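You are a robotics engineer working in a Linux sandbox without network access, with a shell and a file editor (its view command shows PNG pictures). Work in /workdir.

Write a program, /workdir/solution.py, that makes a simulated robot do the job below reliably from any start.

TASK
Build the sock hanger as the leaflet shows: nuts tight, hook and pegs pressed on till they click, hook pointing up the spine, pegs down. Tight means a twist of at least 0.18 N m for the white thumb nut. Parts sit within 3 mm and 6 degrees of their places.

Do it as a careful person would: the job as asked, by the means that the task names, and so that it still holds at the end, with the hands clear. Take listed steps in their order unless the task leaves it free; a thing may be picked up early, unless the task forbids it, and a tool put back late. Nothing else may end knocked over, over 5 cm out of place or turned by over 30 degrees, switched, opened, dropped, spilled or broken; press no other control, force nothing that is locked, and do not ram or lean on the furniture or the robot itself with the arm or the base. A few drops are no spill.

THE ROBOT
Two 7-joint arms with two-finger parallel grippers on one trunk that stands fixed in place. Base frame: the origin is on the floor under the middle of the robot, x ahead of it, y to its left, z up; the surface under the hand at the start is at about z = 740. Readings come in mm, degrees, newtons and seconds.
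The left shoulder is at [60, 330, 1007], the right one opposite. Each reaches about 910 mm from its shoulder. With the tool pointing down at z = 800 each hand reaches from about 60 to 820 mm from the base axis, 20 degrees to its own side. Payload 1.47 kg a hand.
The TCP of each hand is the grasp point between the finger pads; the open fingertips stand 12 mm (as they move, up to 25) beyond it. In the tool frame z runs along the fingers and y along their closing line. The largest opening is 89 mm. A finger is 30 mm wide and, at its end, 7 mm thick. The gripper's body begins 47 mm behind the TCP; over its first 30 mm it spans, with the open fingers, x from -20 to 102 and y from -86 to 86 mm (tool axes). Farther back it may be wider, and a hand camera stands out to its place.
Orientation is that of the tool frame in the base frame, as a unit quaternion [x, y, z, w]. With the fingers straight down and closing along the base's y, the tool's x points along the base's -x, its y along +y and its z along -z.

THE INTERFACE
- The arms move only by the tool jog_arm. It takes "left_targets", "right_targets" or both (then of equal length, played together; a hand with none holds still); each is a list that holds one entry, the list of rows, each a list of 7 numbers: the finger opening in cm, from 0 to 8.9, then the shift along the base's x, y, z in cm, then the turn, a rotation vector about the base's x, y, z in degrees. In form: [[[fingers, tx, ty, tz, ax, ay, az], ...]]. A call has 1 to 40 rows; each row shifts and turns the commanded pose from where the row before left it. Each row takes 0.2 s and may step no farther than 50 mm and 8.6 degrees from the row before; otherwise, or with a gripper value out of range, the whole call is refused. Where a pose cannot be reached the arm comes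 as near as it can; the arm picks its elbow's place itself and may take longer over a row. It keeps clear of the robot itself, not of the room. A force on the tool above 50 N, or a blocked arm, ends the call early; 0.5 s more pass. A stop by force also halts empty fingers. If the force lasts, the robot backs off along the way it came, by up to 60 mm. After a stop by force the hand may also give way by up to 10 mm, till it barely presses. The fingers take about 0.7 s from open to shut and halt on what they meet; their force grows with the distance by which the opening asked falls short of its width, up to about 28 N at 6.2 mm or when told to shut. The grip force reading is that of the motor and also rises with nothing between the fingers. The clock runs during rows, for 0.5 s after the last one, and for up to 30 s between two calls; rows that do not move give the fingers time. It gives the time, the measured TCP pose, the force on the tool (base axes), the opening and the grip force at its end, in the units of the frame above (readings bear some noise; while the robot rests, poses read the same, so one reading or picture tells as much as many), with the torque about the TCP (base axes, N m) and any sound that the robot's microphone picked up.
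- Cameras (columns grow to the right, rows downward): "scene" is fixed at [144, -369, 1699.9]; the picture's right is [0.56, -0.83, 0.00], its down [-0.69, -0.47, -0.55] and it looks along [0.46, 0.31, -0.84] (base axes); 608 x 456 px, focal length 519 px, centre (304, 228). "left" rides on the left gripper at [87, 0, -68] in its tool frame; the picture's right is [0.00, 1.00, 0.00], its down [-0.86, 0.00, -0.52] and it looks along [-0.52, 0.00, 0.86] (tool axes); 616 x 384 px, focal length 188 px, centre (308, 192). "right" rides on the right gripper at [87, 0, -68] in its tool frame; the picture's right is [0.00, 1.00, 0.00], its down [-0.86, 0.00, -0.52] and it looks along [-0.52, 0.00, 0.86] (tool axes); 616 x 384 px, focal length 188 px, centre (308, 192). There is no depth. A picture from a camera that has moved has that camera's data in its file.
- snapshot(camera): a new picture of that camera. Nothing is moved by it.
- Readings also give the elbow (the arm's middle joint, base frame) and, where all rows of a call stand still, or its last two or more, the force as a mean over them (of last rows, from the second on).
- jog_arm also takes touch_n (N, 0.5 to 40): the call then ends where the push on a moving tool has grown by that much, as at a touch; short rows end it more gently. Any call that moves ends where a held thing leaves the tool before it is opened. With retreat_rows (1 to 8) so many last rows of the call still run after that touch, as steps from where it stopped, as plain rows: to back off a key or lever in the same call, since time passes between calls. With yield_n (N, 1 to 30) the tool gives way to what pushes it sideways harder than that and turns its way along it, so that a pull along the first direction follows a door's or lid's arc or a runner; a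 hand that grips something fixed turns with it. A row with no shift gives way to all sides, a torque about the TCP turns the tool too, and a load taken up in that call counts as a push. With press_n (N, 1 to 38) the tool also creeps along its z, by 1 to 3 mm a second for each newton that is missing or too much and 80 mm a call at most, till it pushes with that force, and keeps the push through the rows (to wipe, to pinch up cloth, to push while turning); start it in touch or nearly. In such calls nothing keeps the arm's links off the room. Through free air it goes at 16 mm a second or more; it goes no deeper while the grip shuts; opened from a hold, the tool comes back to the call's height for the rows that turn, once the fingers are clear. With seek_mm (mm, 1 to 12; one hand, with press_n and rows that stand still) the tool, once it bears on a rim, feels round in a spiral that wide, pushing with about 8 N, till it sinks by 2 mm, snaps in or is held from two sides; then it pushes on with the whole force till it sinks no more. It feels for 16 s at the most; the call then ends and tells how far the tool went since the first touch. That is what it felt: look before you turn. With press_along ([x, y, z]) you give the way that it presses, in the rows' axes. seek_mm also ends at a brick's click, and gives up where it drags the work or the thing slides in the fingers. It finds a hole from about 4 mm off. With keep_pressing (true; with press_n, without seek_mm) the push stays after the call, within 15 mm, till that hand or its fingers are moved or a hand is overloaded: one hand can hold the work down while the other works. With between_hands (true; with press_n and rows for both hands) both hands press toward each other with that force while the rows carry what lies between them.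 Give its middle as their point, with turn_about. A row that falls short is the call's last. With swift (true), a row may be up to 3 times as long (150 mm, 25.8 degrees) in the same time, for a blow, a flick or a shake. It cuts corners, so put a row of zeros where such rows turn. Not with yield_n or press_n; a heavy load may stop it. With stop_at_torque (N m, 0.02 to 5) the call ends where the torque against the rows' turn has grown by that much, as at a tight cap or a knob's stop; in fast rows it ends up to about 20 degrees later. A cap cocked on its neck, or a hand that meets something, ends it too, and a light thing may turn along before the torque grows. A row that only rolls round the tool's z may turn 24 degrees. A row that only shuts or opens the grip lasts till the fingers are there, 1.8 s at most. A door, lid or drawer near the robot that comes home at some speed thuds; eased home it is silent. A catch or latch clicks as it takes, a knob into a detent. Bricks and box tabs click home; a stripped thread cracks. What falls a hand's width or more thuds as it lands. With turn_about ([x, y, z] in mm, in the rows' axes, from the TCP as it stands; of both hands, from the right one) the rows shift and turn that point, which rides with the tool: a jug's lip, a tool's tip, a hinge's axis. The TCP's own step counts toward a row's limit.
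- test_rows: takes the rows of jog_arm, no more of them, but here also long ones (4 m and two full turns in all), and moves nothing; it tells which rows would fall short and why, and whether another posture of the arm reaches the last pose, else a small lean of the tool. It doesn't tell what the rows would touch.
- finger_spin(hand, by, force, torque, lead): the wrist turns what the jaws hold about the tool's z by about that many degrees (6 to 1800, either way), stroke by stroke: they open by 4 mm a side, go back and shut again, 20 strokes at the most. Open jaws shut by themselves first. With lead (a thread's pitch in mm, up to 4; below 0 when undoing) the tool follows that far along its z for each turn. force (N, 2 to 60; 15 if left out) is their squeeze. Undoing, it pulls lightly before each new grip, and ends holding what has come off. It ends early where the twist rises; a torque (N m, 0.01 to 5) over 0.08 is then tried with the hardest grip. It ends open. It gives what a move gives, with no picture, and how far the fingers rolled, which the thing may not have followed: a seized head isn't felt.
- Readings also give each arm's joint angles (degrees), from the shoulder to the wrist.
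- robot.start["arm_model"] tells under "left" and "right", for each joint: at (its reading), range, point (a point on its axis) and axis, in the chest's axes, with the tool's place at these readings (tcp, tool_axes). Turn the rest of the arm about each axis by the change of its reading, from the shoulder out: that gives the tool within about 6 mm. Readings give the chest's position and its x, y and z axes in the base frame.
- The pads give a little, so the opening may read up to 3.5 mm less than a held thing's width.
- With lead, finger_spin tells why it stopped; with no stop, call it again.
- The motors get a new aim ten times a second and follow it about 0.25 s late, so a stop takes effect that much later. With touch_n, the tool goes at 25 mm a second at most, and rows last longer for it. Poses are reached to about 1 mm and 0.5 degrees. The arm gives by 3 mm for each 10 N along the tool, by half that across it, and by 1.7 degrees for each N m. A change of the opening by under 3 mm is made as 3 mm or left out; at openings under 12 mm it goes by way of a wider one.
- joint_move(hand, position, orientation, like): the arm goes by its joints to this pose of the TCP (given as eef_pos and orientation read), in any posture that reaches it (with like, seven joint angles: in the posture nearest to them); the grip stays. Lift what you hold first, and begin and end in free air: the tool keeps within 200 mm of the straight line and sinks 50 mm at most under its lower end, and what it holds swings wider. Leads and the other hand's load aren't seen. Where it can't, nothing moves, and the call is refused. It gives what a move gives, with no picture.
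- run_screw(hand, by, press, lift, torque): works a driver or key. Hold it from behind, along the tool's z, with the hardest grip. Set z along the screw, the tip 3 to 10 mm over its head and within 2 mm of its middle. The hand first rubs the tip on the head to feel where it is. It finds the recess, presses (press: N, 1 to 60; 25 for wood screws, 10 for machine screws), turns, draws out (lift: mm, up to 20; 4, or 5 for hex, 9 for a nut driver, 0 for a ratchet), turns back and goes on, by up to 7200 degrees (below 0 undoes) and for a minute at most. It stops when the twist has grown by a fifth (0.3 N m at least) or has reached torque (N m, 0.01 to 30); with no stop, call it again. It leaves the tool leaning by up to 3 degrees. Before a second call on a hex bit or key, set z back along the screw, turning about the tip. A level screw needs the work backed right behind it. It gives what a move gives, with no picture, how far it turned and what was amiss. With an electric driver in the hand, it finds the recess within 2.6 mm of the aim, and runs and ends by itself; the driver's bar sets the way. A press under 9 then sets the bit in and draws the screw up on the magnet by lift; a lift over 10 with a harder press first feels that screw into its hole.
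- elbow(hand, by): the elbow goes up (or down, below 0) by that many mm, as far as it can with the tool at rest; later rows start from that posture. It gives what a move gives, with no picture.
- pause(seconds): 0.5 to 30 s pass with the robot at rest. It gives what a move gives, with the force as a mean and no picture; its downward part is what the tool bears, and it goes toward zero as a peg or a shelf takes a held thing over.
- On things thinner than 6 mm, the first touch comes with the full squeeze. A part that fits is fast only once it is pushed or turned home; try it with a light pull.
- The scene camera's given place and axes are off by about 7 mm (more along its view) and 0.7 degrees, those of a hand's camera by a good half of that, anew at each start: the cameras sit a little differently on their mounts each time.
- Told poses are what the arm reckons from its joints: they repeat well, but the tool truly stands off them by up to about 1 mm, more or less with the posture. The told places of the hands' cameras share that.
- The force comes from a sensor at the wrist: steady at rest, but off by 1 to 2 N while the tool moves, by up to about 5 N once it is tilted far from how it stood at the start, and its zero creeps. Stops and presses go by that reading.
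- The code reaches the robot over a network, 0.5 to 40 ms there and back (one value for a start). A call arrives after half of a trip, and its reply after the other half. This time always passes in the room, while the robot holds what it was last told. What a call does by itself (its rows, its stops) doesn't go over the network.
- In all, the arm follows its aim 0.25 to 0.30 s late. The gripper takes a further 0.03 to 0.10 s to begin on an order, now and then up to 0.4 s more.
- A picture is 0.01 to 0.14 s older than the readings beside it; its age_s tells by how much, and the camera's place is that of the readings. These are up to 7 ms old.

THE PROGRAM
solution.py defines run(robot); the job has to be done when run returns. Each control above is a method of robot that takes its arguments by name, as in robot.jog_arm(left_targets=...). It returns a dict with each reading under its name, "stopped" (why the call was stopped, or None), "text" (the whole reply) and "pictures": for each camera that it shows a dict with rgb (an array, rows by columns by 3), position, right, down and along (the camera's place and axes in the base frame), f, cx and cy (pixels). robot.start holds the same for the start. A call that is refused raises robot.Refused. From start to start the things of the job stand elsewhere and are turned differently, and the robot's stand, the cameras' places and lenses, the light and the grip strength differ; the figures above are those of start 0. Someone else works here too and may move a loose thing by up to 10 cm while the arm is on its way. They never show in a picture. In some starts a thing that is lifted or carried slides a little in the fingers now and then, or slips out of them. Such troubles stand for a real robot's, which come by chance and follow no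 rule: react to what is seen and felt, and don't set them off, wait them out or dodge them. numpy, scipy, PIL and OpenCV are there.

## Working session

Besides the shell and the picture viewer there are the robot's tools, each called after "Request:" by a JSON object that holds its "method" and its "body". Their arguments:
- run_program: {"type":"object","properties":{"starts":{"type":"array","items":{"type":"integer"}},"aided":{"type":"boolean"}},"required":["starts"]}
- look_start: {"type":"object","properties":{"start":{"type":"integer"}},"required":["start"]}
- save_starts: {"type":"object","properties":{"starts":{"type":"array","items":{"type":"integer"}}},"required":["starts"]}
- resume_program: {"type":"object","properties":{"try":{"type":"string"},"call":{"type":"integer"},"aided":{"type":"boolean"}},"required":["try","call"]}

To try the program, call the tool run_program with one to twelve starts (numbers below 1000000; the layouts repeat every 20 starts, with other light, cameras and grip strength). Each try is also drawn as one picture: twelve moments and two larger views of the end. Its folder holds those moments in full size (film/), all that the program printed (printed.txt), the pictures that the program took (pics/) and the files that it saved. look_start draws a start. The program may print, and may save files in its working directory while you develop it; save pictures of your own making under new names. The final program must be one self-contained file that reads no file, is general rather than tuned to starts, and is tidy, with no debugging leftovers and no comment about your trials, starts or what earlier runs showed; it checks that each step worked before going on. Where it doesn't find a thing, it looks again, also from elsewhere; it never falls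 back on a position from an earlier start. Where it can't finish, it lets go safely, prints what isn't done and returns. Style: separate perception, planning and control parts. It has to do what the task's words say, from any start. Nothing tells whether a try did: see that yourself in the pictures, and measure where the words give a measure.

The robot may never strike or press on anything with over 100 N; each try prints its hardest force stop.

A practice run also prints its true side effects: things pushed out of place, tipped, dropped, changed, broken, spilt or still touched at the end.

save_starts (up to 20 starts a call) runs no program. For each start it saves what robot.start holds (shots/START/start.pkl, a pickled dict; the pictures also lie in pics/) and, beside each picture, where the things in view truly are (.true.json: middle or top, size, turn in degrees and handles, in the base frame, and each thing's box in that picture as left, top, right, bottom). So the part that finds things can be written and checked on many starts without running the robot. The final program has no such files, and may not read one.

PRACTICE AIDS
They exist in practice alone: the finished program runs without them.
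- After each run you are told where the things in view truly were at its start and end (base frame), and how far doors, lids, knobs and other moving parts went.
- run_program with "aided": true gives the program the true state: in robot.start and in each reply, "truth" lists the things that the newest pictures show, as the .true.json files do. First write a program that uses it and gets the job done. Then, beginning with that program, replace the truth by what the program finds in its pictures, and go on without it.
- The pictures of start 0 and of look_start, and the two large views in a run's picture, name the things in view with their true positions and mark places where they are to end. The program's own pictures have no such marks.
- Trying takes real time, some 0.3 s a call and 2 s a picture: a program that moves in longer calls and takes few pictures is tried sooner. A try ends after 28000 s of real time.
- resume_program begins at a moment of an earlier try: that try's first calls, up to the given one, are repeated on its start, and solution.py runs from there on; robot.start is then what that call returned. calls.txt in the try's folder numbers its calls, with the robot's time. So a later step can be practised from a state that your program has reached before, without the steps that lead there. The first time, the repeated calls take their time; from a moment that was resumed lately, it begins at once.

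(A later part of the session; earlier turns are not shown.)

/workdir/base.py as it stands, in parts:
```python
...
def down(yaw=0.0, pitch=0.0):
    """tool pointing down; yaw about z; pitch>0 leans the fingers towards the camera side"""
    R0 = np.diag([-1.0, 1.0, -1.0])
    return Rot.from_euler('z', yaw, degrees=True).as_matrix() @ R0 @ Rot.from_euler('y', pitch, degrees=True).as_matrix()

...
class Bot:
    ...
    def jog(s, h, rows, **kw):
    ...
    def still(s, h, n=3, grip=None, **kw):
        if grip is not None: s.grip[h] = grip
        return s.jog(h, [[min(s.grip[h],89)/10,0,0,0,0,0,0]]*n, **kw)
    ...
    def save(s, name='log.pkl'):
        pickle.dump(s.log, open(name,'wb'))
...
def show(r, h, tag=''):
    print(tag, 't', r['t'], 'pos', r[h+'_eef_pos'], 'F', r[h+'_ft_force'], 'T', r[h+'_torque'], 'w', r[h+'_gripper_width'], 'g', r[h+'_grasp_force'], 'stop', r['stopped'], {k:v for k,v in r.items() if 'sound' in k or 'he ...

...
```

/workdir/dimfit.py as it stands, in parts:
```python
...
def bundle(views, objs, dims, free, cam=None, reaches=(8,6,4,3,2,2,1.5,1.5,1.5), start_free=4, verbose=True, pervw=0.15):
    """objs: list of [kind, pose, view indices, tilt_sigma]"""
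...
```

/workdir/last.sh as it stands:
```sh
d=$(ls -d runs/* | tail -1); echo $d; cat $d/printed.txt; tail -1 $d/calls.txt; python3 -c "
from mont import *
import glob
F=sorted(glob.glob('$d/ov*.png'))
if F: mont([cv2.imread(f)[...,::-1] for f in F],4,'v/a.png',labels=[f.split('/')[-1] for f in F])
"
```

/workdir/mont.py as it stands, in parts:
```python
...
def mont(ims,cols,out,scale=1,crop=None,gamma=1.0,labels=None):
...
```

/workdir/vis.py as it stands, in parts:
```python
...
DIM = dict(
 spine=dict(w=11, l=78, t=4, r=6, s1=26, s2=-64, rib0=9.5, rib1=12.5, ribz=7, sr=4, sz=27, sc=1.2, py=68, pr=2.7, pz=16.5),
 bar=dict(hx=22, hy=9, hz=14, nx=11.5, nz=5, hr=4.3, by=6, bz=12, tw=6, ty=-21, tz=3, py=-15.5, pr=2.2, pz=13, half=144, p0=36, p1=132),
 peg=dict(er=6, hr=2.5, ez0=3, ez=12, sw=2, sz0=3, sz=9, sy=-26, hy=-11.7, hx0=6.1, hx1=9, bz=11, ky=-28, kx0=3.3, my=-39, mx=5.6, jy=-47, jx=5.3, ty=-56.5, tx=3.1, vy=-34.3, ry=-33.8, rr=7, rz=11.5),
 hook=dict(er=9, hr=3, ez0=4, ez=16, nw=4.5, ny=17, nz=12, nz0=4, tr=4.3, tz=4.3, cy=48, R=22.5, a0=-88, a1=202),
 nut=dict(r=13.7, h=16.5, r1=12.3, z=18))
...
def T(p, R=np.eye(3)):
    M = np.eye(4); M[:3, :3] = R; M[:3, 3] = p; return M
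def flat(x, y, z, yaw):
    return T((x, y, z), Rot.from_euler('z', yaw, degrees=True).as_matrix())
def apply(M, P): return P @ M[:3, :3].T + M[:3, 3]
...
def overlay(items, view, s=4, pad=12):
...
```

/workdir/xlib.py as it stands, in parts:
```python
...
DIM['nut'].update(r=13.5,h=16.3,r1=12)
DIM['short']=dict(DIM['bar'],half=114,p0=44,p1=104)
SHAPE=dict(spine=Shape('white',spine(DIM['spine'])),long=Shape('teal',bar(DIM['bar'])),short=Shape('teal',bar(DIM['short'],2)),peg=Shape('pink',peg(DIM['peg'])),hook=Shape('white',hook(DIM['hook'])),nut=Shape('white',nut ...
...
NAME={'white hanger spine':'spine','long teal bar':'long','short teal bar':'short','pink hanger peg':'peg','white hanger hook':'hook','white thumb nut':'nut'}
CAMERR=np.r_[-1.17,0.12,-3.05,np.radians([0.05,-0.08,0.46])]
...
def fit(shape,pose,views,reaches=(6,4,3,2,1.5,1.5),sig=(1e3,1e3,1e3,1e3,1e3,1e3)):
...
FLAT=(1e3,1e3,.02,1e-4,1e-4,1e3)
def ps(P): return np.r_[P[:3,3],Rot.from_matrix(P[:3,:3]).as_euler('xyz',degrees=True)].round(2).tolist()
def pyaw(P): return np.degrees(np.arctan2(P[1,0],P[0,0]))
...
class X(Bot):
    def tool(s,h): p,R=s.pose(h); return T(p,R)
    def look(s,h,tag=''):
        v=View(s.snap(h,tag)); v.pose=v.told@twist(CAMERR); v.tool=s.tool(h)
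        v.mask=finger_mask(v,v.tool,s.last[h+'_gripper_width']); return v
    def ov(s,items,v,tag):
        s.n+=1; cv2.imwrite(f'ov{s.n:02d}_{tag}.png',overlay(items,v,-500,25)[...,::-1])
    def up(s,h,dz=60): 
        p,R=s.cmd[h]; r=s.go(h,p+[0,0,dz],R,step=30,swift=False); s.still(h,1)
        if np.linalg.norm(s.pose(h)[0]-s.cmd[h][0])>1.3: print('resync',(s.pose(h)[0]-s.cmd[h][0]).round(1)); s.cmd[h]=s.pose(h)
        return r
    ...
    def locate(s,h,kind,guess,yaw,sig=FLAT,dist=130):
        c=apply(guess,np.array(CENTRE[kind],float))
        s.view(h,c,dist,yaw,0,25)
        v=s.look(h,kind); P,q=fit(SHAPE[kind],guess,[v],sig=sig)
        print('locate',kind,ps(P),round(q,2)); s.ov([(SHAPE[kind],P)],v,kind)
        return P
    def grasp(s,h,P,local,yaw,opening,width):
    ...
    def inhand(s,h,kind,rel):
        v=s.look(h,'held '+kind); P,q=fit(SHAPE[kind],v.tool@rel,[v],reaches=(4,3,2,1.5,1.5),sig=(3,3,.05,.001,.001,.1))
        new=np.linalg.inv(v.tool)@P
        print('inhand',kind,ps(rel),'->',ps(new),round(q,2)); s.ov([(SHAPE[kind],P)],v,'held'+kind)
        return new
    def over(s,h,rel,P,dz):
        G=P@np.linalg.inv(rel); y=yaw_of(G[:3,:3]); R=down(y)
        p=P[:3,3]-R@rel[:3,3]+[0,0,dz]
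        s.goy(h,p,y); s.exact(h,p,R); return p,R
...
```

Request:
{"method": "resume_program", "body": {"try": "008_start0", "call": 148, "aided": true}}

```text
start 0: the program ran to its end; ended at 340 s after 13 calls; force stops 0; side effects: none; picture: runs/009_start0/film.png
truly, at the start (base frame, mm): white hanger spine middle [680.0, 2.0, 763.0], turned -13.0 degrees; short teal bar middle [693.0, 455.0, 756.0], turned 148.0 degrees; long teal bar middle [653.0, 326.0, 757.0], turned -2.0 degrees; white thumb nut middle [679.0, 144.0, 759.0], turned 124.0 degrees; pink hanger peg middle [767.0, -69.0, 756.0], turned 58.0 degrees; pink hanger peg middle [627.0, -310.0, 756.0], turned 63.0 degrees; pink hanger peg middle [623.0, -400.0, 746.0], turned 80.0 degrees; pink hanger peg middle [734.0, -345.0, 746.0], turned 106.0 degrees; white thumb nut middle [537.0, 191.0, 759.0], turned -104.0 degrees; pink hanger peg middle [639.0, -121.0, 756.0], turned 84.0 degrees; pink hanger peg middle [743.0, -279.0, 756.0], turned -84.0 degrees; pink hanger peg middle [450.0, -156.0, 746.0], turned 8.0 degrees; pink hanger peg middle [545.0, -303.0, 756.0], turned -30.0 degrees; pink hanger peg middle [524.0, -125.0, 756.0], turned -34.0 degrees; pink hanger peg middle [523.0, -218.0, 756.0], turned -54.0 degrees; white hanger hook middle [490.0, 125.0, 758.0], turned -79.0 degrees
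truly, at the end (base frame, mm): white hanger spine middle [601.0, 99.0, 763.0], turned -35.0 degrees; short teal bar middle [613.0, 116.0, 757.0], turned -32.0 degrees; long teal bar middle [562.0, 43.0, 757.0], turned -32.0 degrees; white thumb nut middle [566.0, 49.0, 776.0], turned 129.0 degrees; pink hanger peg middle [767.0, -69.0, 756.0], turned 58.0 degrees; pink hanger peg middle [627.0, -310.0, 756.0], turned 63.0 degrees; pink hanger peg middle [623.0, -400.0, 746.0], turned 80.0 degrees; pink hanger peg middle [734.0, -345.0, 746.0], turned 106.0 degrees; white thumb nut middle [593.0, 216.0, 759.0], turned -106.0 degrees; pink hanger peg middle [639.0, -121.0, 756.0], turned 84.0 degrees; pink hanger peg middle [743.0, -279.0, 756.0], turned -84.0 degrees; pink hanger peg middle [450.0, -156.0, 746.0], turned 8.0 degrees; pink hanger peg middle [545.0, -303.0, 756.0], turned -30.0 degrees; pink hanger peg middle [513.0, -129.0, 756.0], turned -15.0 degrees; pink hanger peg middle [523.0, -218.0, 756.0], turned -54.0 degrees; white hanger hook middle [533.0, 286.0, 758.0], turned -80.0 degrees
.02, -0.01]
left_gripper_width: 41.9
left_grasp_force: 0.1
left_joint angles: [1.2, 37.7, 33.2, 99.7, -26.5, 50.9, -130.5]
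left_elbow: [272.9, 297.2, 1212.0]
right_eef_pos: [299.9, -451.6, 998.7]
right_orientation: [-0.707, 0.707, -0.001, 0.001]
right_ft_force: [-0.2, -0.1, -0.3]
right_mean force: [-0.08, -0.05, -0.19]
right_torque: [0.02, -0.03, 0.0]
right_gripper_width: 88.7
right_grasp_force: 0.1
right_joint angles: [-6.0, -44.2, -16.1, 146.9, -11.4, 76.3, 75.0]
right_elbow: [-109.2, -326.8, 1251.9]
chest position: [-0.2, 0.1, 1006.9]
chest axes: [[1.0, 0.0, 0.0], [0.0, 1.0, 0.0], [0.0, 0.0, 1.0]]
fingers rolled: 360.0
strokes: 3
   truth [('spine', [572.0, -13.0, 763.0], -174.0, 0), ('nut', [565.0, 48.0, 779.0], 128.0, 0), ('nut', [593.0, 216.0, 759.0], -106.0, 0)]
spin t 233.0 pos [565.6, 49.2, 800.5] F [-0.1, -0.1, 0.2] T [0.02, -0.01, 0.0] w 41.9 g 0.0  {'fingers rolled': 360.0, 'strokes': 3}
[-0.026, 1.0, 0.002, 0.003] [-0.5, 37.8, 34.8, 100.3, -27.4, 50.4, -130.5]
   truth [('spine', [628.0, 50.0, 763.0], -89.0, 0), ('nut', [566.0, 49.0, 779.0], 128.0, 0), ('nut', [593.0, 216.0, 759.0], -106.0, 0)]
spin t 260.1 pos [565.9, 49.0, 800.2] F [0.3, -0.2, -0.1] T [0.03, 0.05, 0.0] w 41.9 g 0.0  {'fingers rolled': 360.0, 'strokes': 3}
[-0.023, 1.0, 0.0, 0.003] [-1.2, 38.2, 35.7, 100.3, -28.1, 50.5, -130.5]
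   truth [('spine', [555.0, -12.0, 763.0], 169.0, 0), ('nut', [566.0, 49.0, 778.0], 127.0, 0), ('nut', [593.0, 216.0, 759.0], -106.0, 0)]
spin t 286.8 pos [565.9, 48.0, 799.0] F [0.3, -0.2, -0.2] T [0.03, 0.04, 0.0] w 41.9 g 0.0  {'fingers rolled': 360.0, 'strokes': 3}
[-0.024, 1.0, -0.004, 0.003] [-1.8, 38.4, 36.2, 100.6, -28.3, 49.9, -130.2]
   truth [('spine', [559.0, 110.0, 763.0], 6.0, 0), ('nut', [565.0, 48.0, 777.0], 127.0, 0), ('nut', [593.0, 216.0, 759.0], -106.0, 0)]
spin t 313.7 pos [566.1, 47.9, 799.7] F [0.4, -0.3, 0.5] T [0.03, 0.05, -0.01] w 41.9 g 0.0  {'fingers rolled': 360.0, 'strokes': 3}
[-0.023, 1.0, -0.006, 0.004] [-2.3, 38.4, 36.7, 100.8, -28.6, 49.7, -130.2]
   truth [('spine', [516.0, 10.0, 763.0], 127.0, 0), ('nut', [565.0, 48.0, 777.0], 127.0, 0), ('nut', [593.0, 216.0, 759.0], -106.0, 0)]
spin t 340.4 pos [566.7, 48.2, 799.2] F [0.5, 0.0, 0.4] T [0.0, 0.07, 0.0] w 41.9 g 0.1  {'fingers rolled': 360.0, 'strokes': 3}
[-0.023, 1.0, -0.009, 0.004] [-2.7, 38.6, 37.0, 100.9, -28.7, 49.4, -130.3]
   truth [('spine', [601.0, 99.0, 763.0], -35.0, 0), ('nut', [566.0, 49.0, 776.0], 129.0, 0), ('nut', [593.0, 216.0, 759.0], -106.0, 0)]
```

```bash
cd /workdir && cat > t1.py <<'EOF'
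exec(open('base.py').read()); from dimfit import *
exec(open('xlib.py').read())
L=pickle.load(open('runs/008_start0/log.pkl','rb'))
views=[mk(l) for l in L]
dims=copy.deepcopy(DIM); dims['short'].update(half=111,p0=40,p1=101)
objs=[['short',flat(652,44,750,-90.7),[6,7,8],1e-3],['bar',flat(563,45,750,-90.7),[6,7,8],1e-3],['short',flat(688.6,449.6,750,147.2),[0,1,2,3],.1]]
cam,sh=bundle(views,objs,dims,dict(short=['half','p0','p1','py','pz','pr','hx','ty'],bar=['half','p0','p1']),cam=CAMERR.copy(),reaches=(6,4,3,3,3,2,2,1.5,1.5,1.5,1.5,1.5),start_free=3)
mont([overlay([(sh[k],pose)],views[j],-900) for k,pose,vi,_ in objs for j in vi[:2]],2,'v/a.png')
EOF
python3 t1.py
```

```text
0 med 1.28 cam [-1.47  1.48 -2.71] [ 0.5  -0.02  0.57]
1 med 0.681 cam [-1.36  1.22 -2.82] [ 0.4  -0.07  0.56]
2 med 0.411 cam [-1.24  0.53 -2.86] [ 0.16 -0.13  0.63]
3 med 0.367 cam [-1.06 -0.03 -2.91] [-0.04 -0.2   0.64]
4 med 0.375 cam [-0.92 -0.25 -2.99] [-0.11 -0.27  0.66]
5 med 0.322 cam [-0.86 -0.5  -3.03] [-0.19 -0.29  0.64]
6 med 0.321 cam [-0.84 -0.59 -3.04] [-0.21 -0.29  0.63]
7 med 0.279 cam [-0.88 -0.68 -3.05] [-0.24 -0.27  0.61]
8 med 0.276 cam [-0.89 -0.72 -3.06] [-0.25 -0.25  0.59]
9 med 0.273 cam [-0.91 -0.71 -3.06] [-0.24 -0.24  0.57]
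10 med 0.276 cam [-0.92 -0.69 -3.09] [-0.23 -0.23  0.55]
11 med 0.279 cam [-0.93 -0.69 -3.13] [-0.23 -0.22  0.53]
short [652.96  43.57 749.96] [  0.     0.   -90.76]
bar [565.14  44.12 751.67] [  0.    -0.   -90.96]
short [689.15 449.18 748.57] [  1.07   3.18 147.34]
short {'hx': 21.88, 'hy': 9.0, 'hz': 14.0, 'nx': 11.5, 'nz': 5.0, 'hr': 4.3, 'by': 6.0, 'bz': 11.8, 'tw': 6.0, 'ty': -20.9, 'tz': 2.3, 'py': -14.85, 'pr': 2.35, 'pz': 11.41, 'half': 111.57, 'p0': 40.47, 'p1': 102.77}
bar {'hx': 22.0, 'hy': 9.0, 'hz': 14.0, 'nx': 11.5, 'nz': 5.0, 'hr': 4.3, 'by': 6.0, 'bz': 11.8, 'tw': 6.0, 'ty': -21.0, 'tz': 2.3, 'py': -15.0, 'pr': 2.4, 'pz': 12.0, 'half': 141.09, 'p0': 35.77, 'p1': 132.84}
dv {0: (-0.0, -0.1, -0.0), 1: (0.1, -0.0, 0.0), 2: (-0.1, -0.1, -0.0), 3: (0.0, 0.2, 0.0), 6: (-0.0, 0.0, 0.0), 7: (-0.0, -0.1, 0.0), 8: (0.0, 0.0, -0.1)}
```

View /workdir/v/a.png

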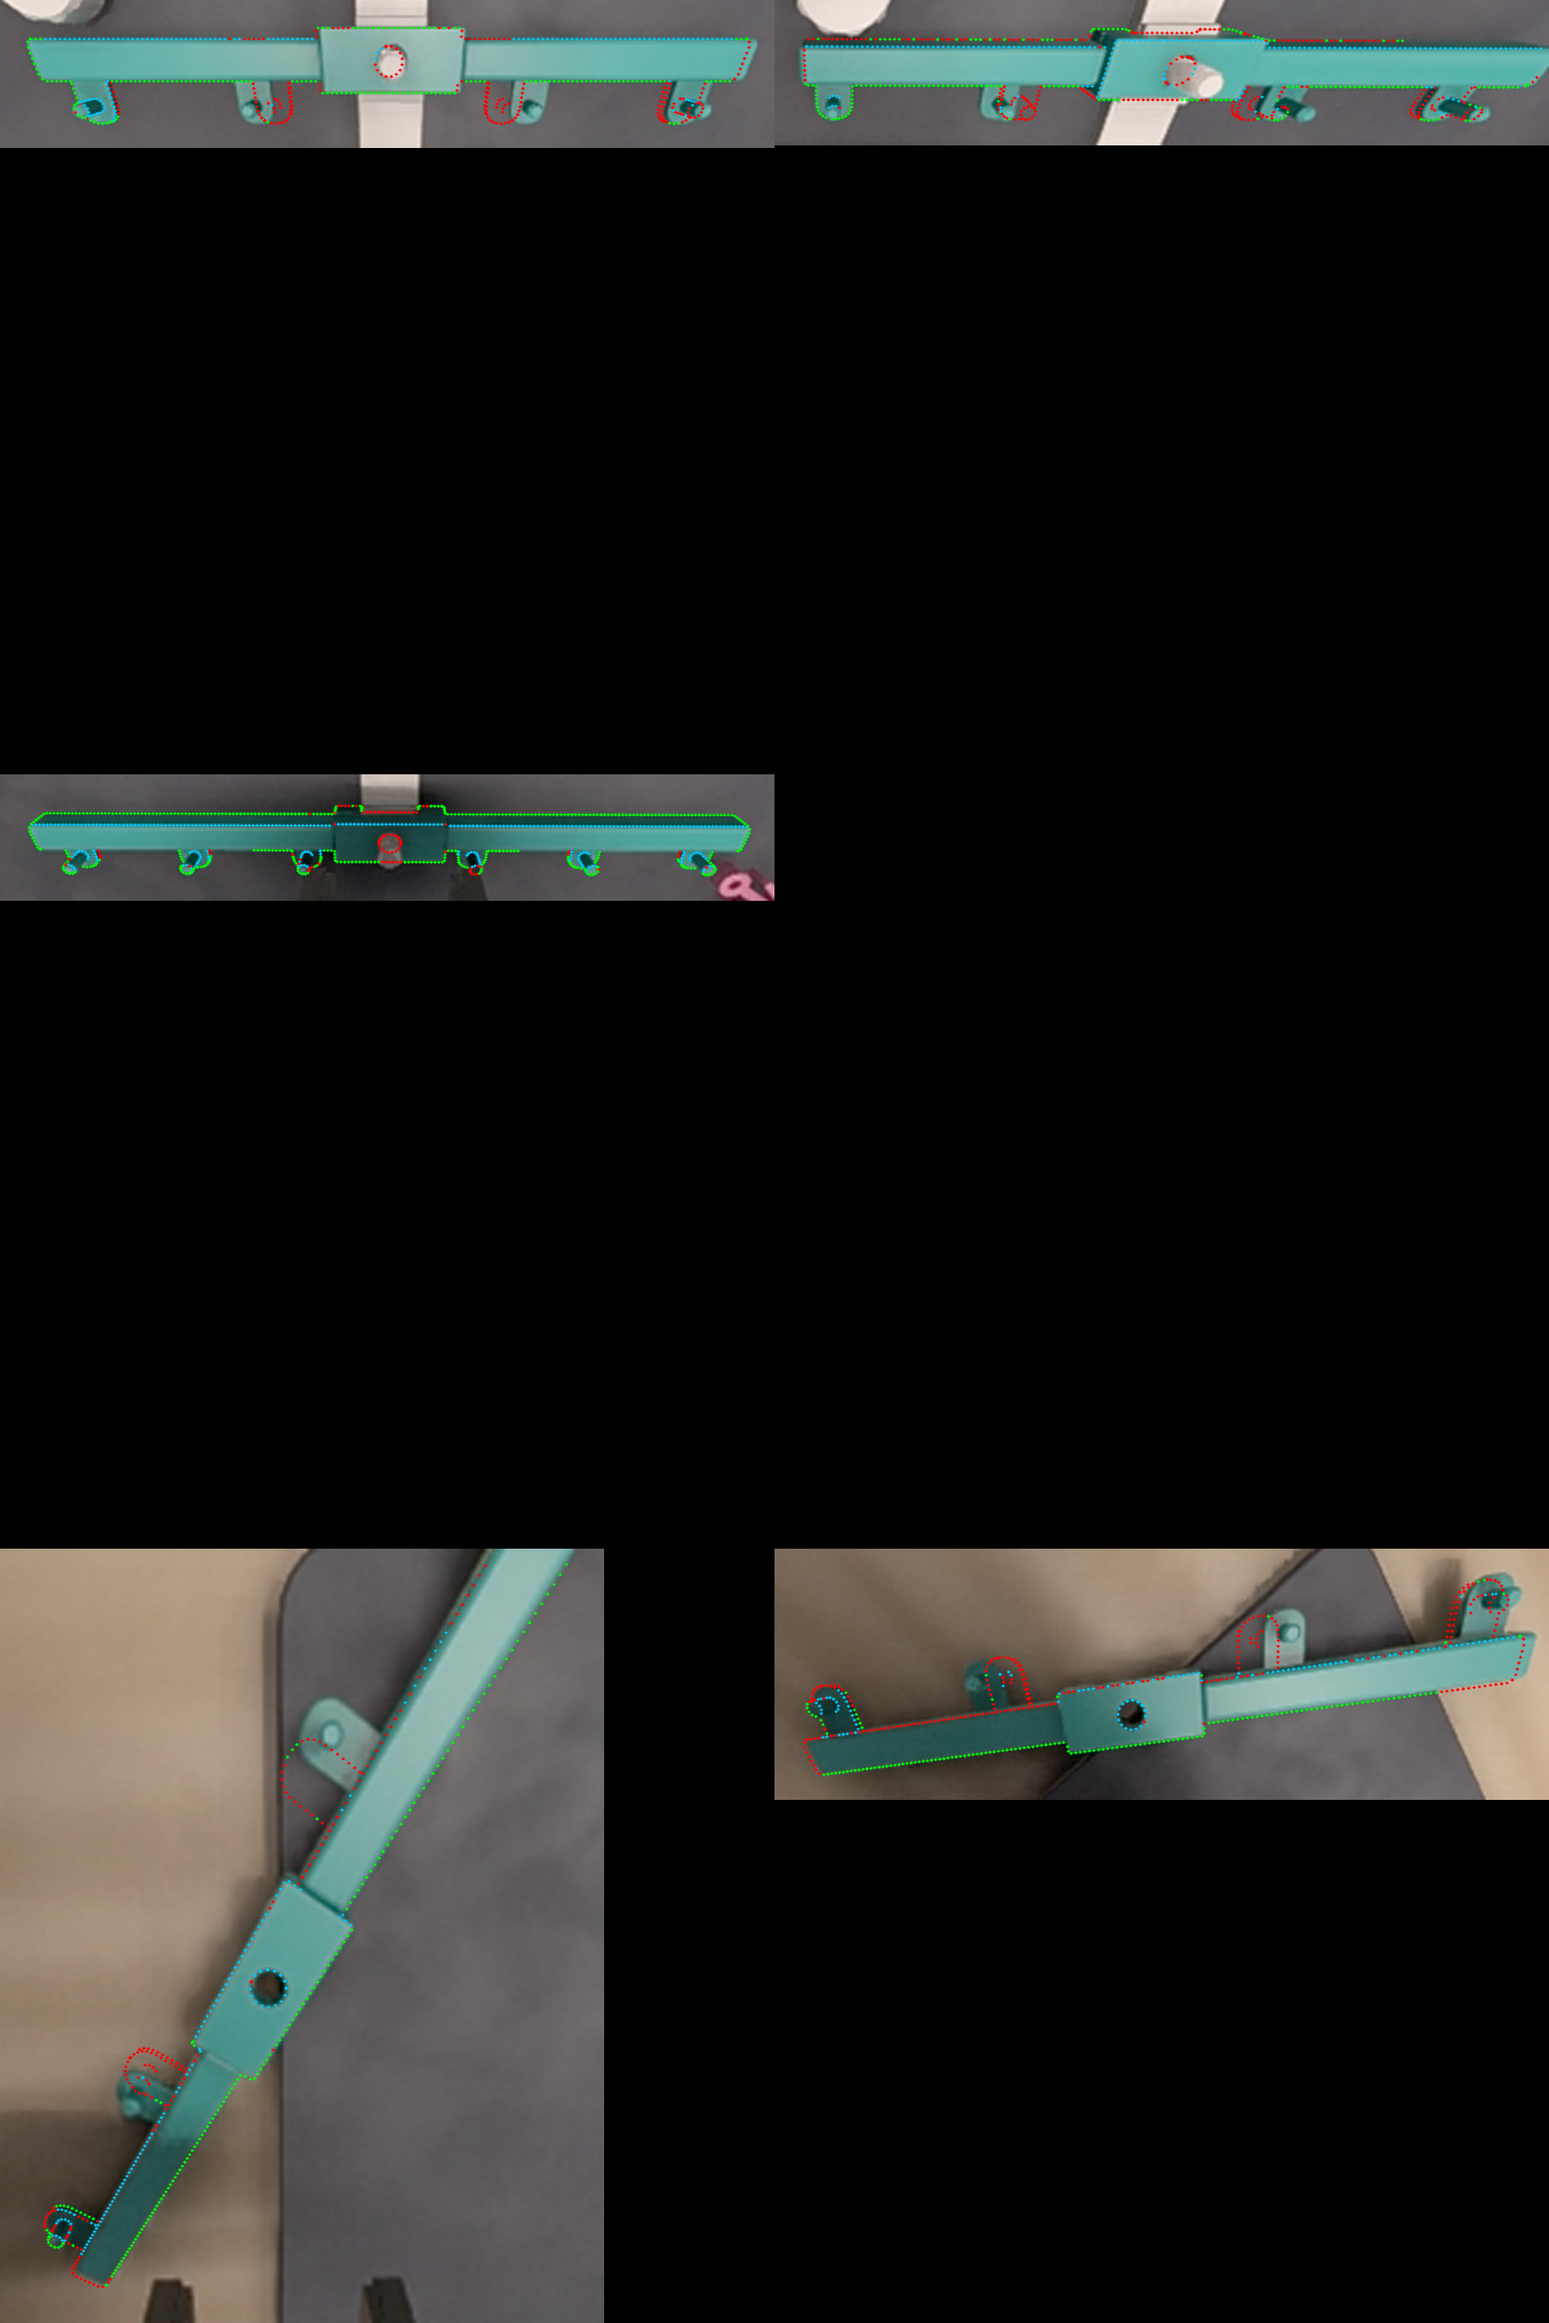

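```bash
cd /workdir && sed -i 's/half=111,p0=40,p1=101/half=113,p0=48,p1=104/; s/-900/-700/; s/for j in vi\[:2\]\],2/for j in vi[:2]][:4],2/' t1.py && python3 t1.py | tail -7; python3 -c "
import json,collections
S=collections.defaultdict(set)
for s in range(20):
    for c in ('scene','left','right'):
        d=json.load(open(f'shots/{s}/pics/000_{c}.true.json'))
        for t in (d if isinstance(d,list) else d['things']): S[t['name']].add(tuple(t.get('size',())))
for k in S: print(k,S[k])
"; cat mont.py
```

```text
11 med 0.271 cam [-1.3  -0.54 -3.07] [-0.14 -0.04  0.44]
short [653.03  42.39 749.61] [-0.000e+00 -1.000e-02 -9.062e+01]
bar [565.26  43.78 751.5 ] [ 0.000e+00 -1.000e-02 -9.085e+01]
short [689.53 449.41 748.82] [ -0.59   4.15 147.67]
short {'hx': 22.02, 'hy': 9.0, 'hz': 14.0, 'nx': 11.5, 'nz': 5.0, 'hr': 4.3, 'by': 6.0, 'bz': 11.8, 'tw': 6.0, 'ty': -21.13, 'tz': 2.3, 'py': -15.04, 'pr': 2.27, 'pz': 11.49, 'half': 113.03, 'p0': 48.13, 'p1': 104.24}
bar {'hx': 22.0, 'hy': 9.0, 'hz': 14.0, 'nx': 11.5, 'nz': 5.0, 'hr': 4.3, 'by': 6.0, 'bz': 11.8, 'tw': 6.0, 'ty': -21.0, 'tz': 2.3, 'py': -15.0, 'pr': 2.4, 'pz': 12.0, 'half': 141.07, 'p0': 35.71, 'p1': 132.84}
dv {0: (-0.0, 0.0, -0.0), 1: (0.1, -0.1, 0.1), 2: (-0.1, -0.1, -0.1), 3: (-0.0, 0.2, 0.0), 6: (0.0, 0.0, -0.0), 7: (-0.1, -0.0, 0.1), 8: (0.1, -0.0, -0.0)}
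white hanger spine {(22.0, 156.0, 27.0)}
short teal bar {(228.0, 30.0, 14.0)}
long teal bar {(288.0, 30.0, 14.0)}
white thumb nut {(28.0, 27.0, 18.0)}
pink hanger peg {(19.0, 64.0, 12.0)}
white hanger hook {(55.0, 83.0, 16.0)}
import pickle,numpy as np,sys,cv2
def mont(ims,cols,out,scale=1,crop=None,gamma=1.0,labels=None):
    T=[]
    for i,im in enumerate(ims):
        if crop: im=im[crop[1]:crop[3],crop[0]:crop[2]]
        if gamma!=1: im=(255*(im/255.)**gamma).astype(np.uint8)
        if scale!=1: im=cv2.resize(im,None,fx=scale,fy=scale,interpolation=cv2.INTER_CUBIC if scale>1 else cv2.INTER_AREA)
        im=np.ascontiguousarray(im).copy()
        if labels: cv2.putText(im,str(labels[i]),(4,14),cv2.FONT_HERSHEY_SIMPLEX,0.5,(255,255,0),1,cv2.LINE_AA)
        T.append(im)
    h=max(t.shape[0] for t in T); w=max(t.shape[1] for t in T)
    rows=(len(T)+cols-1)//cols
    W=np.zeros((rows*h,cols*w,3),np.uint8)
    for i,t in enumerate(T): W[(i//cols)*h:(i//cols)*h+t.shape[0],(i%cols)*w:(i%cols)*w+t.shape[1]]=t
    cv2.imwrite(out,W[...,::-1])
```

```bash
cd /workdir && sed -i "s/half=114,p0=44,p1=104/half=114,p0=48,p1=104.3/" xlib.py && cat >> xlib.py <<'EOF'
def tr(b,h,names):
    l=b.look(h); t=b.log[-1]['truth']
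    print('   truth',[(NAME.get(x['name']),x['centre'],x['yaw'],x.get('tilt')) for x in t if NAME.get(x['name']) in names])
EOF
cat > exp.py <<'EOF'
def run(robot):
    b = X(robot); h='left'; b.grip[h]=0
    g='right'
    R=down(89,-25)
    corner=np.array([15,0,25.3])
    p=np.array([563.6,46-138,762])-R@corner
    b.goy(g,p+[0,0,150],89,-25,grip=0)
    b.goy(g,p+[0,0,6],89,-25)
    r=b.still(g,5,press_n=10,keep_pressing=True); show(r,g,'hold')
    tr(b,h,('nut','spine'))
    for i in range(3):
        r=b.last=robot.finger_spin(hand=h,by=1080,force=15,torque=0.25,lead=1.25)
        show(r,h,'spin'); show(r,g,'   holder'); print(r['text'][-200:])
        tr(b,h,('nut','spine'))
        if r['fingers rolled']<1070: break
    b.save()
EOF
cat base.py vis.py xlib.py exp.py > solution.py
```

```text
(no output)
```

Request:
{"method": "resume_program", "body": {"try": "008_start0", "call": 148, "aided": true}}

```text
start 0: the program ran to its end; ended at 333 s after 8 calls; force stops 0; side effects: hanger bar long is still touched; picture: runs/010_start0/film.png
truly, at the start (base frame, mm): white hanger spine middle [680.0, 2.0, 763.0], turned -13.0 degrees; short teal bar middle [693.0, 455.0, 756.0], turned 148.0 degrees; long teal bar middle [653.0, 326.0, 757.0], turned -2.0 degrees; white thumb nut middle [679.0, 144.0, 759.0], turned 124.0 degrees; pink hanger peg middle [767.0, -69.0, 756.0], turned 58.0 degrees; pink hanger peg middle [627.0, -310.0, 756.0], turned 63.0 degrees; pink hanger peg middle [623.0, -400.0, 746.0], turned 80.0 degrees; pink hanger peg middle [734.0, -345.0, 746.0], turned 106.0 degrees; white thumb nut middle [537.0, 191.0, 759.0], turned -104.0 degrees; pink hanger peg middle [639.0, -121.0, 756.0], turned 84.0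 degrees; pink hanger peg middle [743.0, -279.0, 756.0], turned -84.0 degrees; pink hanger peg middle [450.0, -156.0, 746.0], turned 8.0 degrees; pink hanger peg middle [545.0, -303.0, 756.0], turned -30.0 degrees; pink hanger peg middle [524.0, -125.0, 756.0], turned -34.0 degrees; pink hanger peg middle [523.0, -218.0, 756.0], turned -54.0 degrees; white hanger hook middle [490.0, 125.0, 758.0], turned -79.0 degrees
truly, at the end (base frame, mm): white hanger spine middle [630.0, 49.0, 764.0], turned -91.0 degrees; short teal bar middle [650.0, 49.0, 757.0], turned -91.0 degrees; long teal bar middle [561.0, 50.0, 757.0], turned -90.0 degrees; white thumb nut middle [568.0, 50.0, 773.0], turned 134.0 degrees; pink hanger peg middle [767.0, -69.0, 756.0], turned 58.0 degrees; pink hanger peg middle [627.0, -310.0, 756.0], turned 63.0 degrees; pink hanger peg middle [623.0, -400.0, 746.0], turned 80.0 degrees; pink hanger peg middle [734.0, -345.0, 746.0], turned 106.0 degrees; white thumb nut middle [593.0, 216.0, 759.0], turned -106.0 degrees; pink hanger peg middle [639.0, -120.0, 756.0], turned 84.0 degrees; pink hanger peg middle [743.0, -279.0, 756.0], turned -83.0 degrees; pink hanger peg middle [450.0, -156.0, 746.0], turned 8.0 degrees; pink hanger peg middle [524.0, -124.0, 756.0], turned -34.0 degrees; white hanger hook middle [534.0, 287.0, 758.0], turned -80.0 degrees; black parts board middle [615.0, 58.0, 745.0], turned -90.0 degrees; sock hanger leaflet middle [947.0, 144.0, 873.0], turned -95.0 degrees
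hold t 192.9 pos [565.7, -84.4, 790.8] F [-2.5, -4.1, 9.3] T [-0.16, 0.16, 0.03] w 0.0 g 21.7  
   truth [('spine', [628.0, 46.0, 763.0], -91.0, 0), ('nut', [566.0, 46.0, 780.0], 128.0, 0), ('nut', [593.0, 216.0, 759.0], -106.0, 0)]
spin t 254.4 pos [567.2, 47.9, 799.0] F [0.2, -0.1, 0.4] T [0.01, 0.03, -0.01] w 41.9 g 0.1  {'fingers rolled': 1080.0, 'strokes': 7}
   holder t 254.4 pos [567.1, -82.5, 790.8] F [-1.2, -2.1, 9.9] T [-0.09, 0.14, 0.05] w 0.0 g 22.0  {'fingers rolled': 1080.0, 'strokes': 7}
3.8, 38.1, 34.4, 79.9]
right_elbow: [236.0, -276.1, 1241.1]
chest position: [-0.4, 0.1, 1006.9]
chest axes: [[1.0, 0.0, 0.0002], [0.0, 1.0, 0.0], [-0.0002, 0.0, 1.0]]
fingers rolled: 1080.0
strokes: 7
   truth [('spine', [629.0, 45.0, 763.0], -93.0, 0), ('nut', [567.0, 48.0, 777.0], 122.0, 0), ('nut', [593.0, 216.0, 759.0], -106.0, 0)]
spin t 332.7 pos [567.3, 48.8, 797.8] F [0.3, -0.1, 0.1] T [0.01, 0.04, 0.0] w 41.9 g 0.0 the twist at the wrist rose to the torque asked for {'fingers rolled': 1048.0, 'strokes': 8}
   holder t 332.7 pos [567.6, -81.6, 790.6] F [0.1, -0.6, 10.4] T [-0.04, 0.1, 0.07] w 0.0 g 22.2 the twist at the wrist rose to the torque asked for {'fingers rolled': 1048.0, 'strokes': 8}
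hest position: [-0.4, 0.1, 1006.9]
chest axes: [[1.0, 0.0, 0.0002], [0.0, 1.0, 0.0], [-0.0002, 0.0, 1.0]]
fingers rolled: 1048.0
strokes: 8
stopped: the twist at the wrist rose to the torque asked for
   truth [('spine', [630.0, 49.0, 764.0], -91.0, 0), ('nut', [568.0, 50.0, 773.0], 134.0, 0), ('nut', [593.0, 216.0, 759.0], -106.0, 0)]
```

```bash
cd /workdir; cat runs/010_start0/printed.txt | cut -c1-400
```

```text
hold t 192.9 pos [565.7, -84.4, 790.8] F [-2.5, -4.1, 9.3] T [-0.16, 0.16, 0.03] w 0.0 g 21.7  
   truth [('spine', [628.0, 46.0, 763.0], -91.0, 0), ('nut', [566.0, 46.0, 780.0], 128.0, 0), ('nut', [593.0, 216.0, 759.0], -106.0, 0)]
spin t 254.4 pos [567.2, 47.9, 799.0] F [0.2, -0.1, 0.4] T [0.01, 0.03, -0.01] w 41.9 g 0.1  {'fingers rolled': 1080.0, 'strokes': 7}
   holder t 254.4 pos [567.1, -82.5, 790.8] F [-1.2, -2.1, 9.9] T [-0.09, 0.14, 0.05] w 0.0 g 22.0  {'fingers rolled': 1080.0, 'strokes': 7}
3.8, 38.1, 34.4, 79.9]
right_elbow: [236.0, -276.1, 1241.1]
chest position: [-0.4, 0.1, 1006.9]
chest axes: [[1.0, 0.0, 0.0002], [0.0, 1.0, 0.0], [-0.0002, 0.0, 1.0]]
fingers rolled: 1080.0
strokes: 7
   truth [('spine', [629.0, 45.0, 763.0], -93.0, 0), ('nut', [567.0, 48.0, 777.0], 122.0, 0), ('nut', [593.0, 216.0, 759.0], -106.0, 0)]
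spin t 332.7 pos [567.3, 48.8, 797.8] F [0.3, -0.1, 0.1] T [0.01, 0.04, 0.0] w 41.9 g 0.0 the twist at the wrist rose to the torque asked for {'fingers rolled': 1048.0, 'strokes': 8}
   holder t 332.7 pos [567.6, -81.6, 790.6] F [0.1, -0.6, 10.4] T [-0.04, 0.1, 0.07] w 0.0 g 22.2 the twist at the wrist rose to the torque asked for {'fingers rolled': 1048.0, 'strokes': 8}
hest position: [-0.4, 0.1, 1006.9]
chest axes: [[1.0, 0.0, 0.0002], [0.0, 1.0, 0.0], [-0.0002, 0.0, 1.0]]
fingers rolled: 1048.0
strokes: 8
stopped: the twist at the wrist rose to the torque asked for
   truth [('spine', [630.0, 49.0, 764.0], -91.0, 0), ('nut', [568.0, 50.0, 773.0], 134.0, 0), ('nut', [593.0, 216.0, 759.0], -106.0, 0)]
```

```bash
cd /workdir && cat > exp.py <<'EOF'
def run(robot):
    b = X(robot); h='left'; b.grip[h]=0
    b.still(h,1,grip=40); b.up(h,60)
    P=b.locate(h,'peg',flat(524,-125,750,-34)@T((0,25.7,0)),180,dist=120)
    rel=b.grasp(h,P,(0,-13,1.5),pyaw(P)-90,32,19)
    rel=b.inhand(h,'peg',rel)
    B=flat(566,46,750,-91)
    G=B@T((85,-15,0))
    b.over(h,rel,T((-60,0,0))@G,25)
    v=b.look(h,'bar'); B,q=fit(SHAPE['long'],B,[v],sig=FLAT); print('bar',ps(B),q); b.ov([(SHAPE['long'],B)],v,'bar')
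    G=B@T((85,-15,0))
    p,R=b.over(h,rel,G,12)
    v=b.look(h,'over'); b.ov([(SHAPE['long'],B),(SHAPE['peg'],v.tool@rel)],v,'over')
    for i in range(14):
        r=b.jog(h,[[0,0,0,-.15,0,0,0],[0]*7]); show(r,h,str((apply(b.tool(h),rel[:3,3])-G[:3,3]).round(1)))
        if r['stopped'] or r[h+'_ft_force'][2]>30: break
    v=b.look(h,'pressed'); b.ov([(SHAPE['long'],B),(SHAPE['peg'],v.tool@rel)],v,'pressed')
    b.still(h,1,grip=30); b.up(h,50)
    b.locate(h,'peg',G,180,dist=120); print([(t['centre'],t['yaw'],t.get('tilt')) for t in b.log[-1]['truth'] if 'peg' in t['name'] or 'long' in t['name']])
    b.save()
EOF
cat base.py vis.py xlib.py exp.py > solution.py
```

```text
(no output)
```

Request:
{"method": "resume_program", "body": {"try": "008_start0", "call": 148, "aided": true}}

```text
start 0: the program ran to its end; ended at 221 s after 38 calls; force stops 0; side effects: none; picture: runs/011_start0/film.png
truly, at the start (base frame, mm): white hanger spine middle [680.0, 2.0, 763.0], turned -13.0 degrees; short teal bar middle [693.0, 455.0, 756.0], turned 148.0 degrees; long teal bar middle [653.0, 326.0, 757.0], turned -2.0 degrees; white thumb nut middle [679.0, 144.0, 759.0], turned 124.0 degrees; pink hanger peg middle [767.0, -69.0, 756.0], turned 58.0 degrees; pink hanger peg middle [627.0, -310.0, 756.0], turned 63.0 degrees; pink hanger peg middle [623.0, -400.0, 746.0], turned 80.0 degrees; pink hanger peg middle [734.0, -345.0, 746.0], turned 106.0 degrees; white thumb nut middle [537.0, 191.0, 759.0], turned -104.0 degrees; pink hanger peg middle [639.0, -121.0, 756.0], turned 84.0 degrees; pink hanger peg middle [743.0, -279.0, 756.0], turned -84.0 degrees; pink hanger peg middle [450.0, -156.0, 746.0], turned 8.0 degrees; pink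 hanger peg middle [545.0, -303.0, 756.0], turned -30.0 degrees; pink hanger peg middle [524.0, -125.0, 756.0], turned -34.0 degrees; pink hanger peg middle [523.0, -218.0, 756.0], turned -54.0 degrees; white hanger hook middle [490.0, 125.0, 758.0], turned -79.0 degrees
truly, at the end (base frame, mm): white hanger spine middle [629.0, 45.0, 763.0], turned -90.0 degrees; short teal bar middle [648.0, 45.0, 757.0], turned -91.0 degrees; long teal bar middle [561.0, 45.0, 757.0], turned -91.0 degrees; white thumb nut middle [567.0, 45.0, 780.0], turned 128.0 degrees; pink hanger peg middle [767.0, -69.0, 756.0], turned 58.0 degrees; pink hanger peg middle [627.0, -310.0, 756.0], turned 63.0 degrees; pink hanger peg middle [623.0, -400.0, 746.0], turned 80.0 degrees; pink hanger peg middle [734.0, -345.0, 746.0], turned 106.0 degrees; white thumb nut middle [593.0, 216.0, 759.0], turned -106.0 degrees; pink hanger peg middle [639.0, -121.0, 756.0], turned 84.0 degrees; pink hanger peg middle [743.0, -279.0, 756.0], turned -83.0 degrees; pink hanger peg middle [450.0, -156.0, 746.0], turned 8.0 degrees; pink hanger peg middle [545.0, -303.0, 756.0], turned -30.0 degrees; pink hanger peg middle [525.0, -40.0, 757.0], turned -91.0 degrees; pink hanger peg middle [523.0, -218.0, 756.0], turned -54.0 degrees; white hanger hook middle [533.0, 286.0, 758.0], turned -80.0 degrees
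resync [-1.6  0.9 -4.8]
locate peg [538.1, -103.99, 750.0, -0.0, 0.0, -34.21] 0.96
down t 196.3 pos [530.7, -114.4, 776.7] F [0.0, 0.0, 0.2] T [0.01, 0.0, -0.01] w 31.9 g 0.1  
shut t 197.4 pos [530.7, -114.4, 776.8] F [-0.1, -0.1, 0.3] T [0.01, 0.0, -0.01] w 18.9 g 28.2  
lifted t 198.5 pos [530.9, -114.2, 821.9] F [0.4, -0.2, 0.2] T [0.03, 0.06, -0.01] w 18.9 g 27.4  
inhand peg [12.89, 0.27, 26.74, -179.74, 0.01, 90.0] -> [13.34, -0.39, 26.74, -179.74, 0.01, 89.25] 0.61
bar [565.45, 45.35, 750.0, -0.0, -0.0, -91.13] 0.6680705282855396
[ 0.5  0.2 10.9] t 204.8 pos [535.9, -39.0, 787.6] F [0.1, -0.2, 0.2] T [0.03, 0.0, -0.01] w 18.9 g 27.9  
[ 0.3 -0.1  8.9] t 205.7 pos [535.7, -39.3, 785.6] F [-0.1, 0.1, 0.2] T [-0.01, -0.01, -0.01] w 18.9 g 27.7  
[0.3 0.  8.4] t 206.6 pos [535.7, -39.2, 785.1] F [-0.8, 0.6, 2.7] T [0.03, -0.05, 0.0] w 18.9 g 28.0  
[0.1 0.3 6.6] t 207.5 pos [535.5, -38.9, 783.3] F [0.3, 0.0, 0.1] T [0.01, 0.04, -0.01] w 18.9 g 28.1  
[0.3 0.  4.3] t 208.4 pos [535.7, -39.2, 781.0] F [0.3, -0.3, 0.2] T [0.05, 0.05, -0.01] w 18.9 g 28.1  
[ 0.4 -0.1  3.2] t 209.3 pos [535.8, -39.3, 779.9] F [0.1, -0.1, 0.2] T [0.02, 0.02, 0.0] w 18.9 g 28.1  
[0.3 0.  2.4] t 210.2 pos [535.7, -39.2, 779.1] F [0.2, 0.0, 0.2] T [-0.01, 0.03, -0.01] w 18.9 g 28.2  
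[0.5 0.  1.6] t 211.2 pos [535.9, -39.2, 778.3] F [-0.3, 0.3, 2.5] T [0.05, 0.03, 0.0] w 18.9 g 28.1  
[ 1.1 -0.3  1.5] t 212.1 pos [536.4, -39.5, 778.2] F [-1.1, 0.9, 5.0] T [0.06, 0.02, 0.01] w 18.9 g 28.1  
[ 1.1 -0.3  1.5] t 213.0 pos [536.4, -39.5, 778.2] F [-0.2, 0.8, 5.9] T [0.05, -0.01, 0.01] w 18.9 g 27.2  
[ 1.1 -0.4  1.4] t 213.9 pos [536.4, -39.6, 778.1] F [-1.0, 1.4, 7.6] T [0.07, 0.0, 0.01] w 18.9 g 27.7  
[ 1.4 -0.5  1.3] t 214.8 pos [536.6, -39.7, 777.9] F [-2.6, 2.6, 10.8] T [0.08, -0.01, 0.03] w 18.9 g 27.7  
[ 1.5 -0.7  1.2] t 215.7 pos [536.7, -39.9, 777.8] F [-3.1, 3.1, 12.4] T [0.11, 0.06, 0.02] w 18.9 g 28.1  
[ 1.9 -1.3  1.2] t 216.6 pos [537.2, -40.5, 777.9] F [-2.9, 2.8, 15.0] T [0.13, 0.17, 0.0] w 18.9 g 28.0  
locate peg [550.29, -40.84, 750.0, -0.0, -0.0, -90.63] 0.91
[([561.0, 45.0, 757.0], -91.0, 0), ([767.0, -69.0, 756.0], 58.0, 0), ([627.0, -310.0, 756.0], 63.0, 0), ([623.0, -400.0, 746.0], 80.0, 0), ([734.0, -345.0, 746.0], 106.0, 0), ([639.0, -121.0, 756.0], 84.0, 0), ([743.0, -279.0, 756.0], -83.0, 0), ([450.0, -156.0, 746.0], 8.0, 0), ([545.0, -303.0, 756.0], -30.0, 0), ([525.0, -40.0, 757.0], -91.0, 2), ([523.0, -218.0, 756.0], -54.0, 0)]
```

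```bash
cd /workdir; sh last.sh | head -12 | cut -c1-300
```

```text
runs/011_start0
resync [-1.6  0.9 -4.8]
locate peg [538.1, -103.99, 750.0, -0.0, 0.0, -34.21] 0.96
down t 196.3 pos [530.7, -114.4, 776.7] F [0.0, 0.0, 0.2] T [0.01, 0.0, -0.01] w 31.9 g 0.1  
shut t 197.4 pos [530.7, -114.4, 776.8] F [-0.1, -0.1, 0.3] T [0.01, 0.0, -0.01] w 18.9 g 28.2  
lifted t 198.5 pos [530.9, -114.2, 821.9] F [0.4, -0.2, 0.2] T [0.03, 0.06, -0.01] w 18.9 g 27.4  
inhand peg [12.89, 0.27, 26.74, -179.74, 0.01, 90.0] -> [13.34, -0.39, 26.74, -179.74, 0.01, 89.25] 0.61
bar [565.45, 45.35, 750.0, -0.0, -0.0, -91.13] 0.6680705282855396
[ 0.5  0.2 10.9] t 204.8 pos [535.9, -39.0, 787.6] F [0.1, -0.2, 0.2] T [0.03, 0.0, -0.01] w 18.9 g 27.9  
[ 0.3 -0.1  8.9] t 205.7 pos [535.7, -39.3, 785.6] F [-0.1, 0.1, 0.2] T [-0.01, -0.01, -0.01] w 18.9 g 27.7  
[0.3 0.  8.4] t 206.6 pos [535.7, -39.2, 785.1] F [-0.8, 0.6, 2.7] T [0.03, -0.05, 0.0] w 18.9 g 28.0  
[0.1 0.3 6.6] t 207.5 pos [535.5, -38.9, 783.3] F [0.3, 0.0, 0.1] T [0.01, 0.04, -0.01] w 18.9 g 28.1  
```

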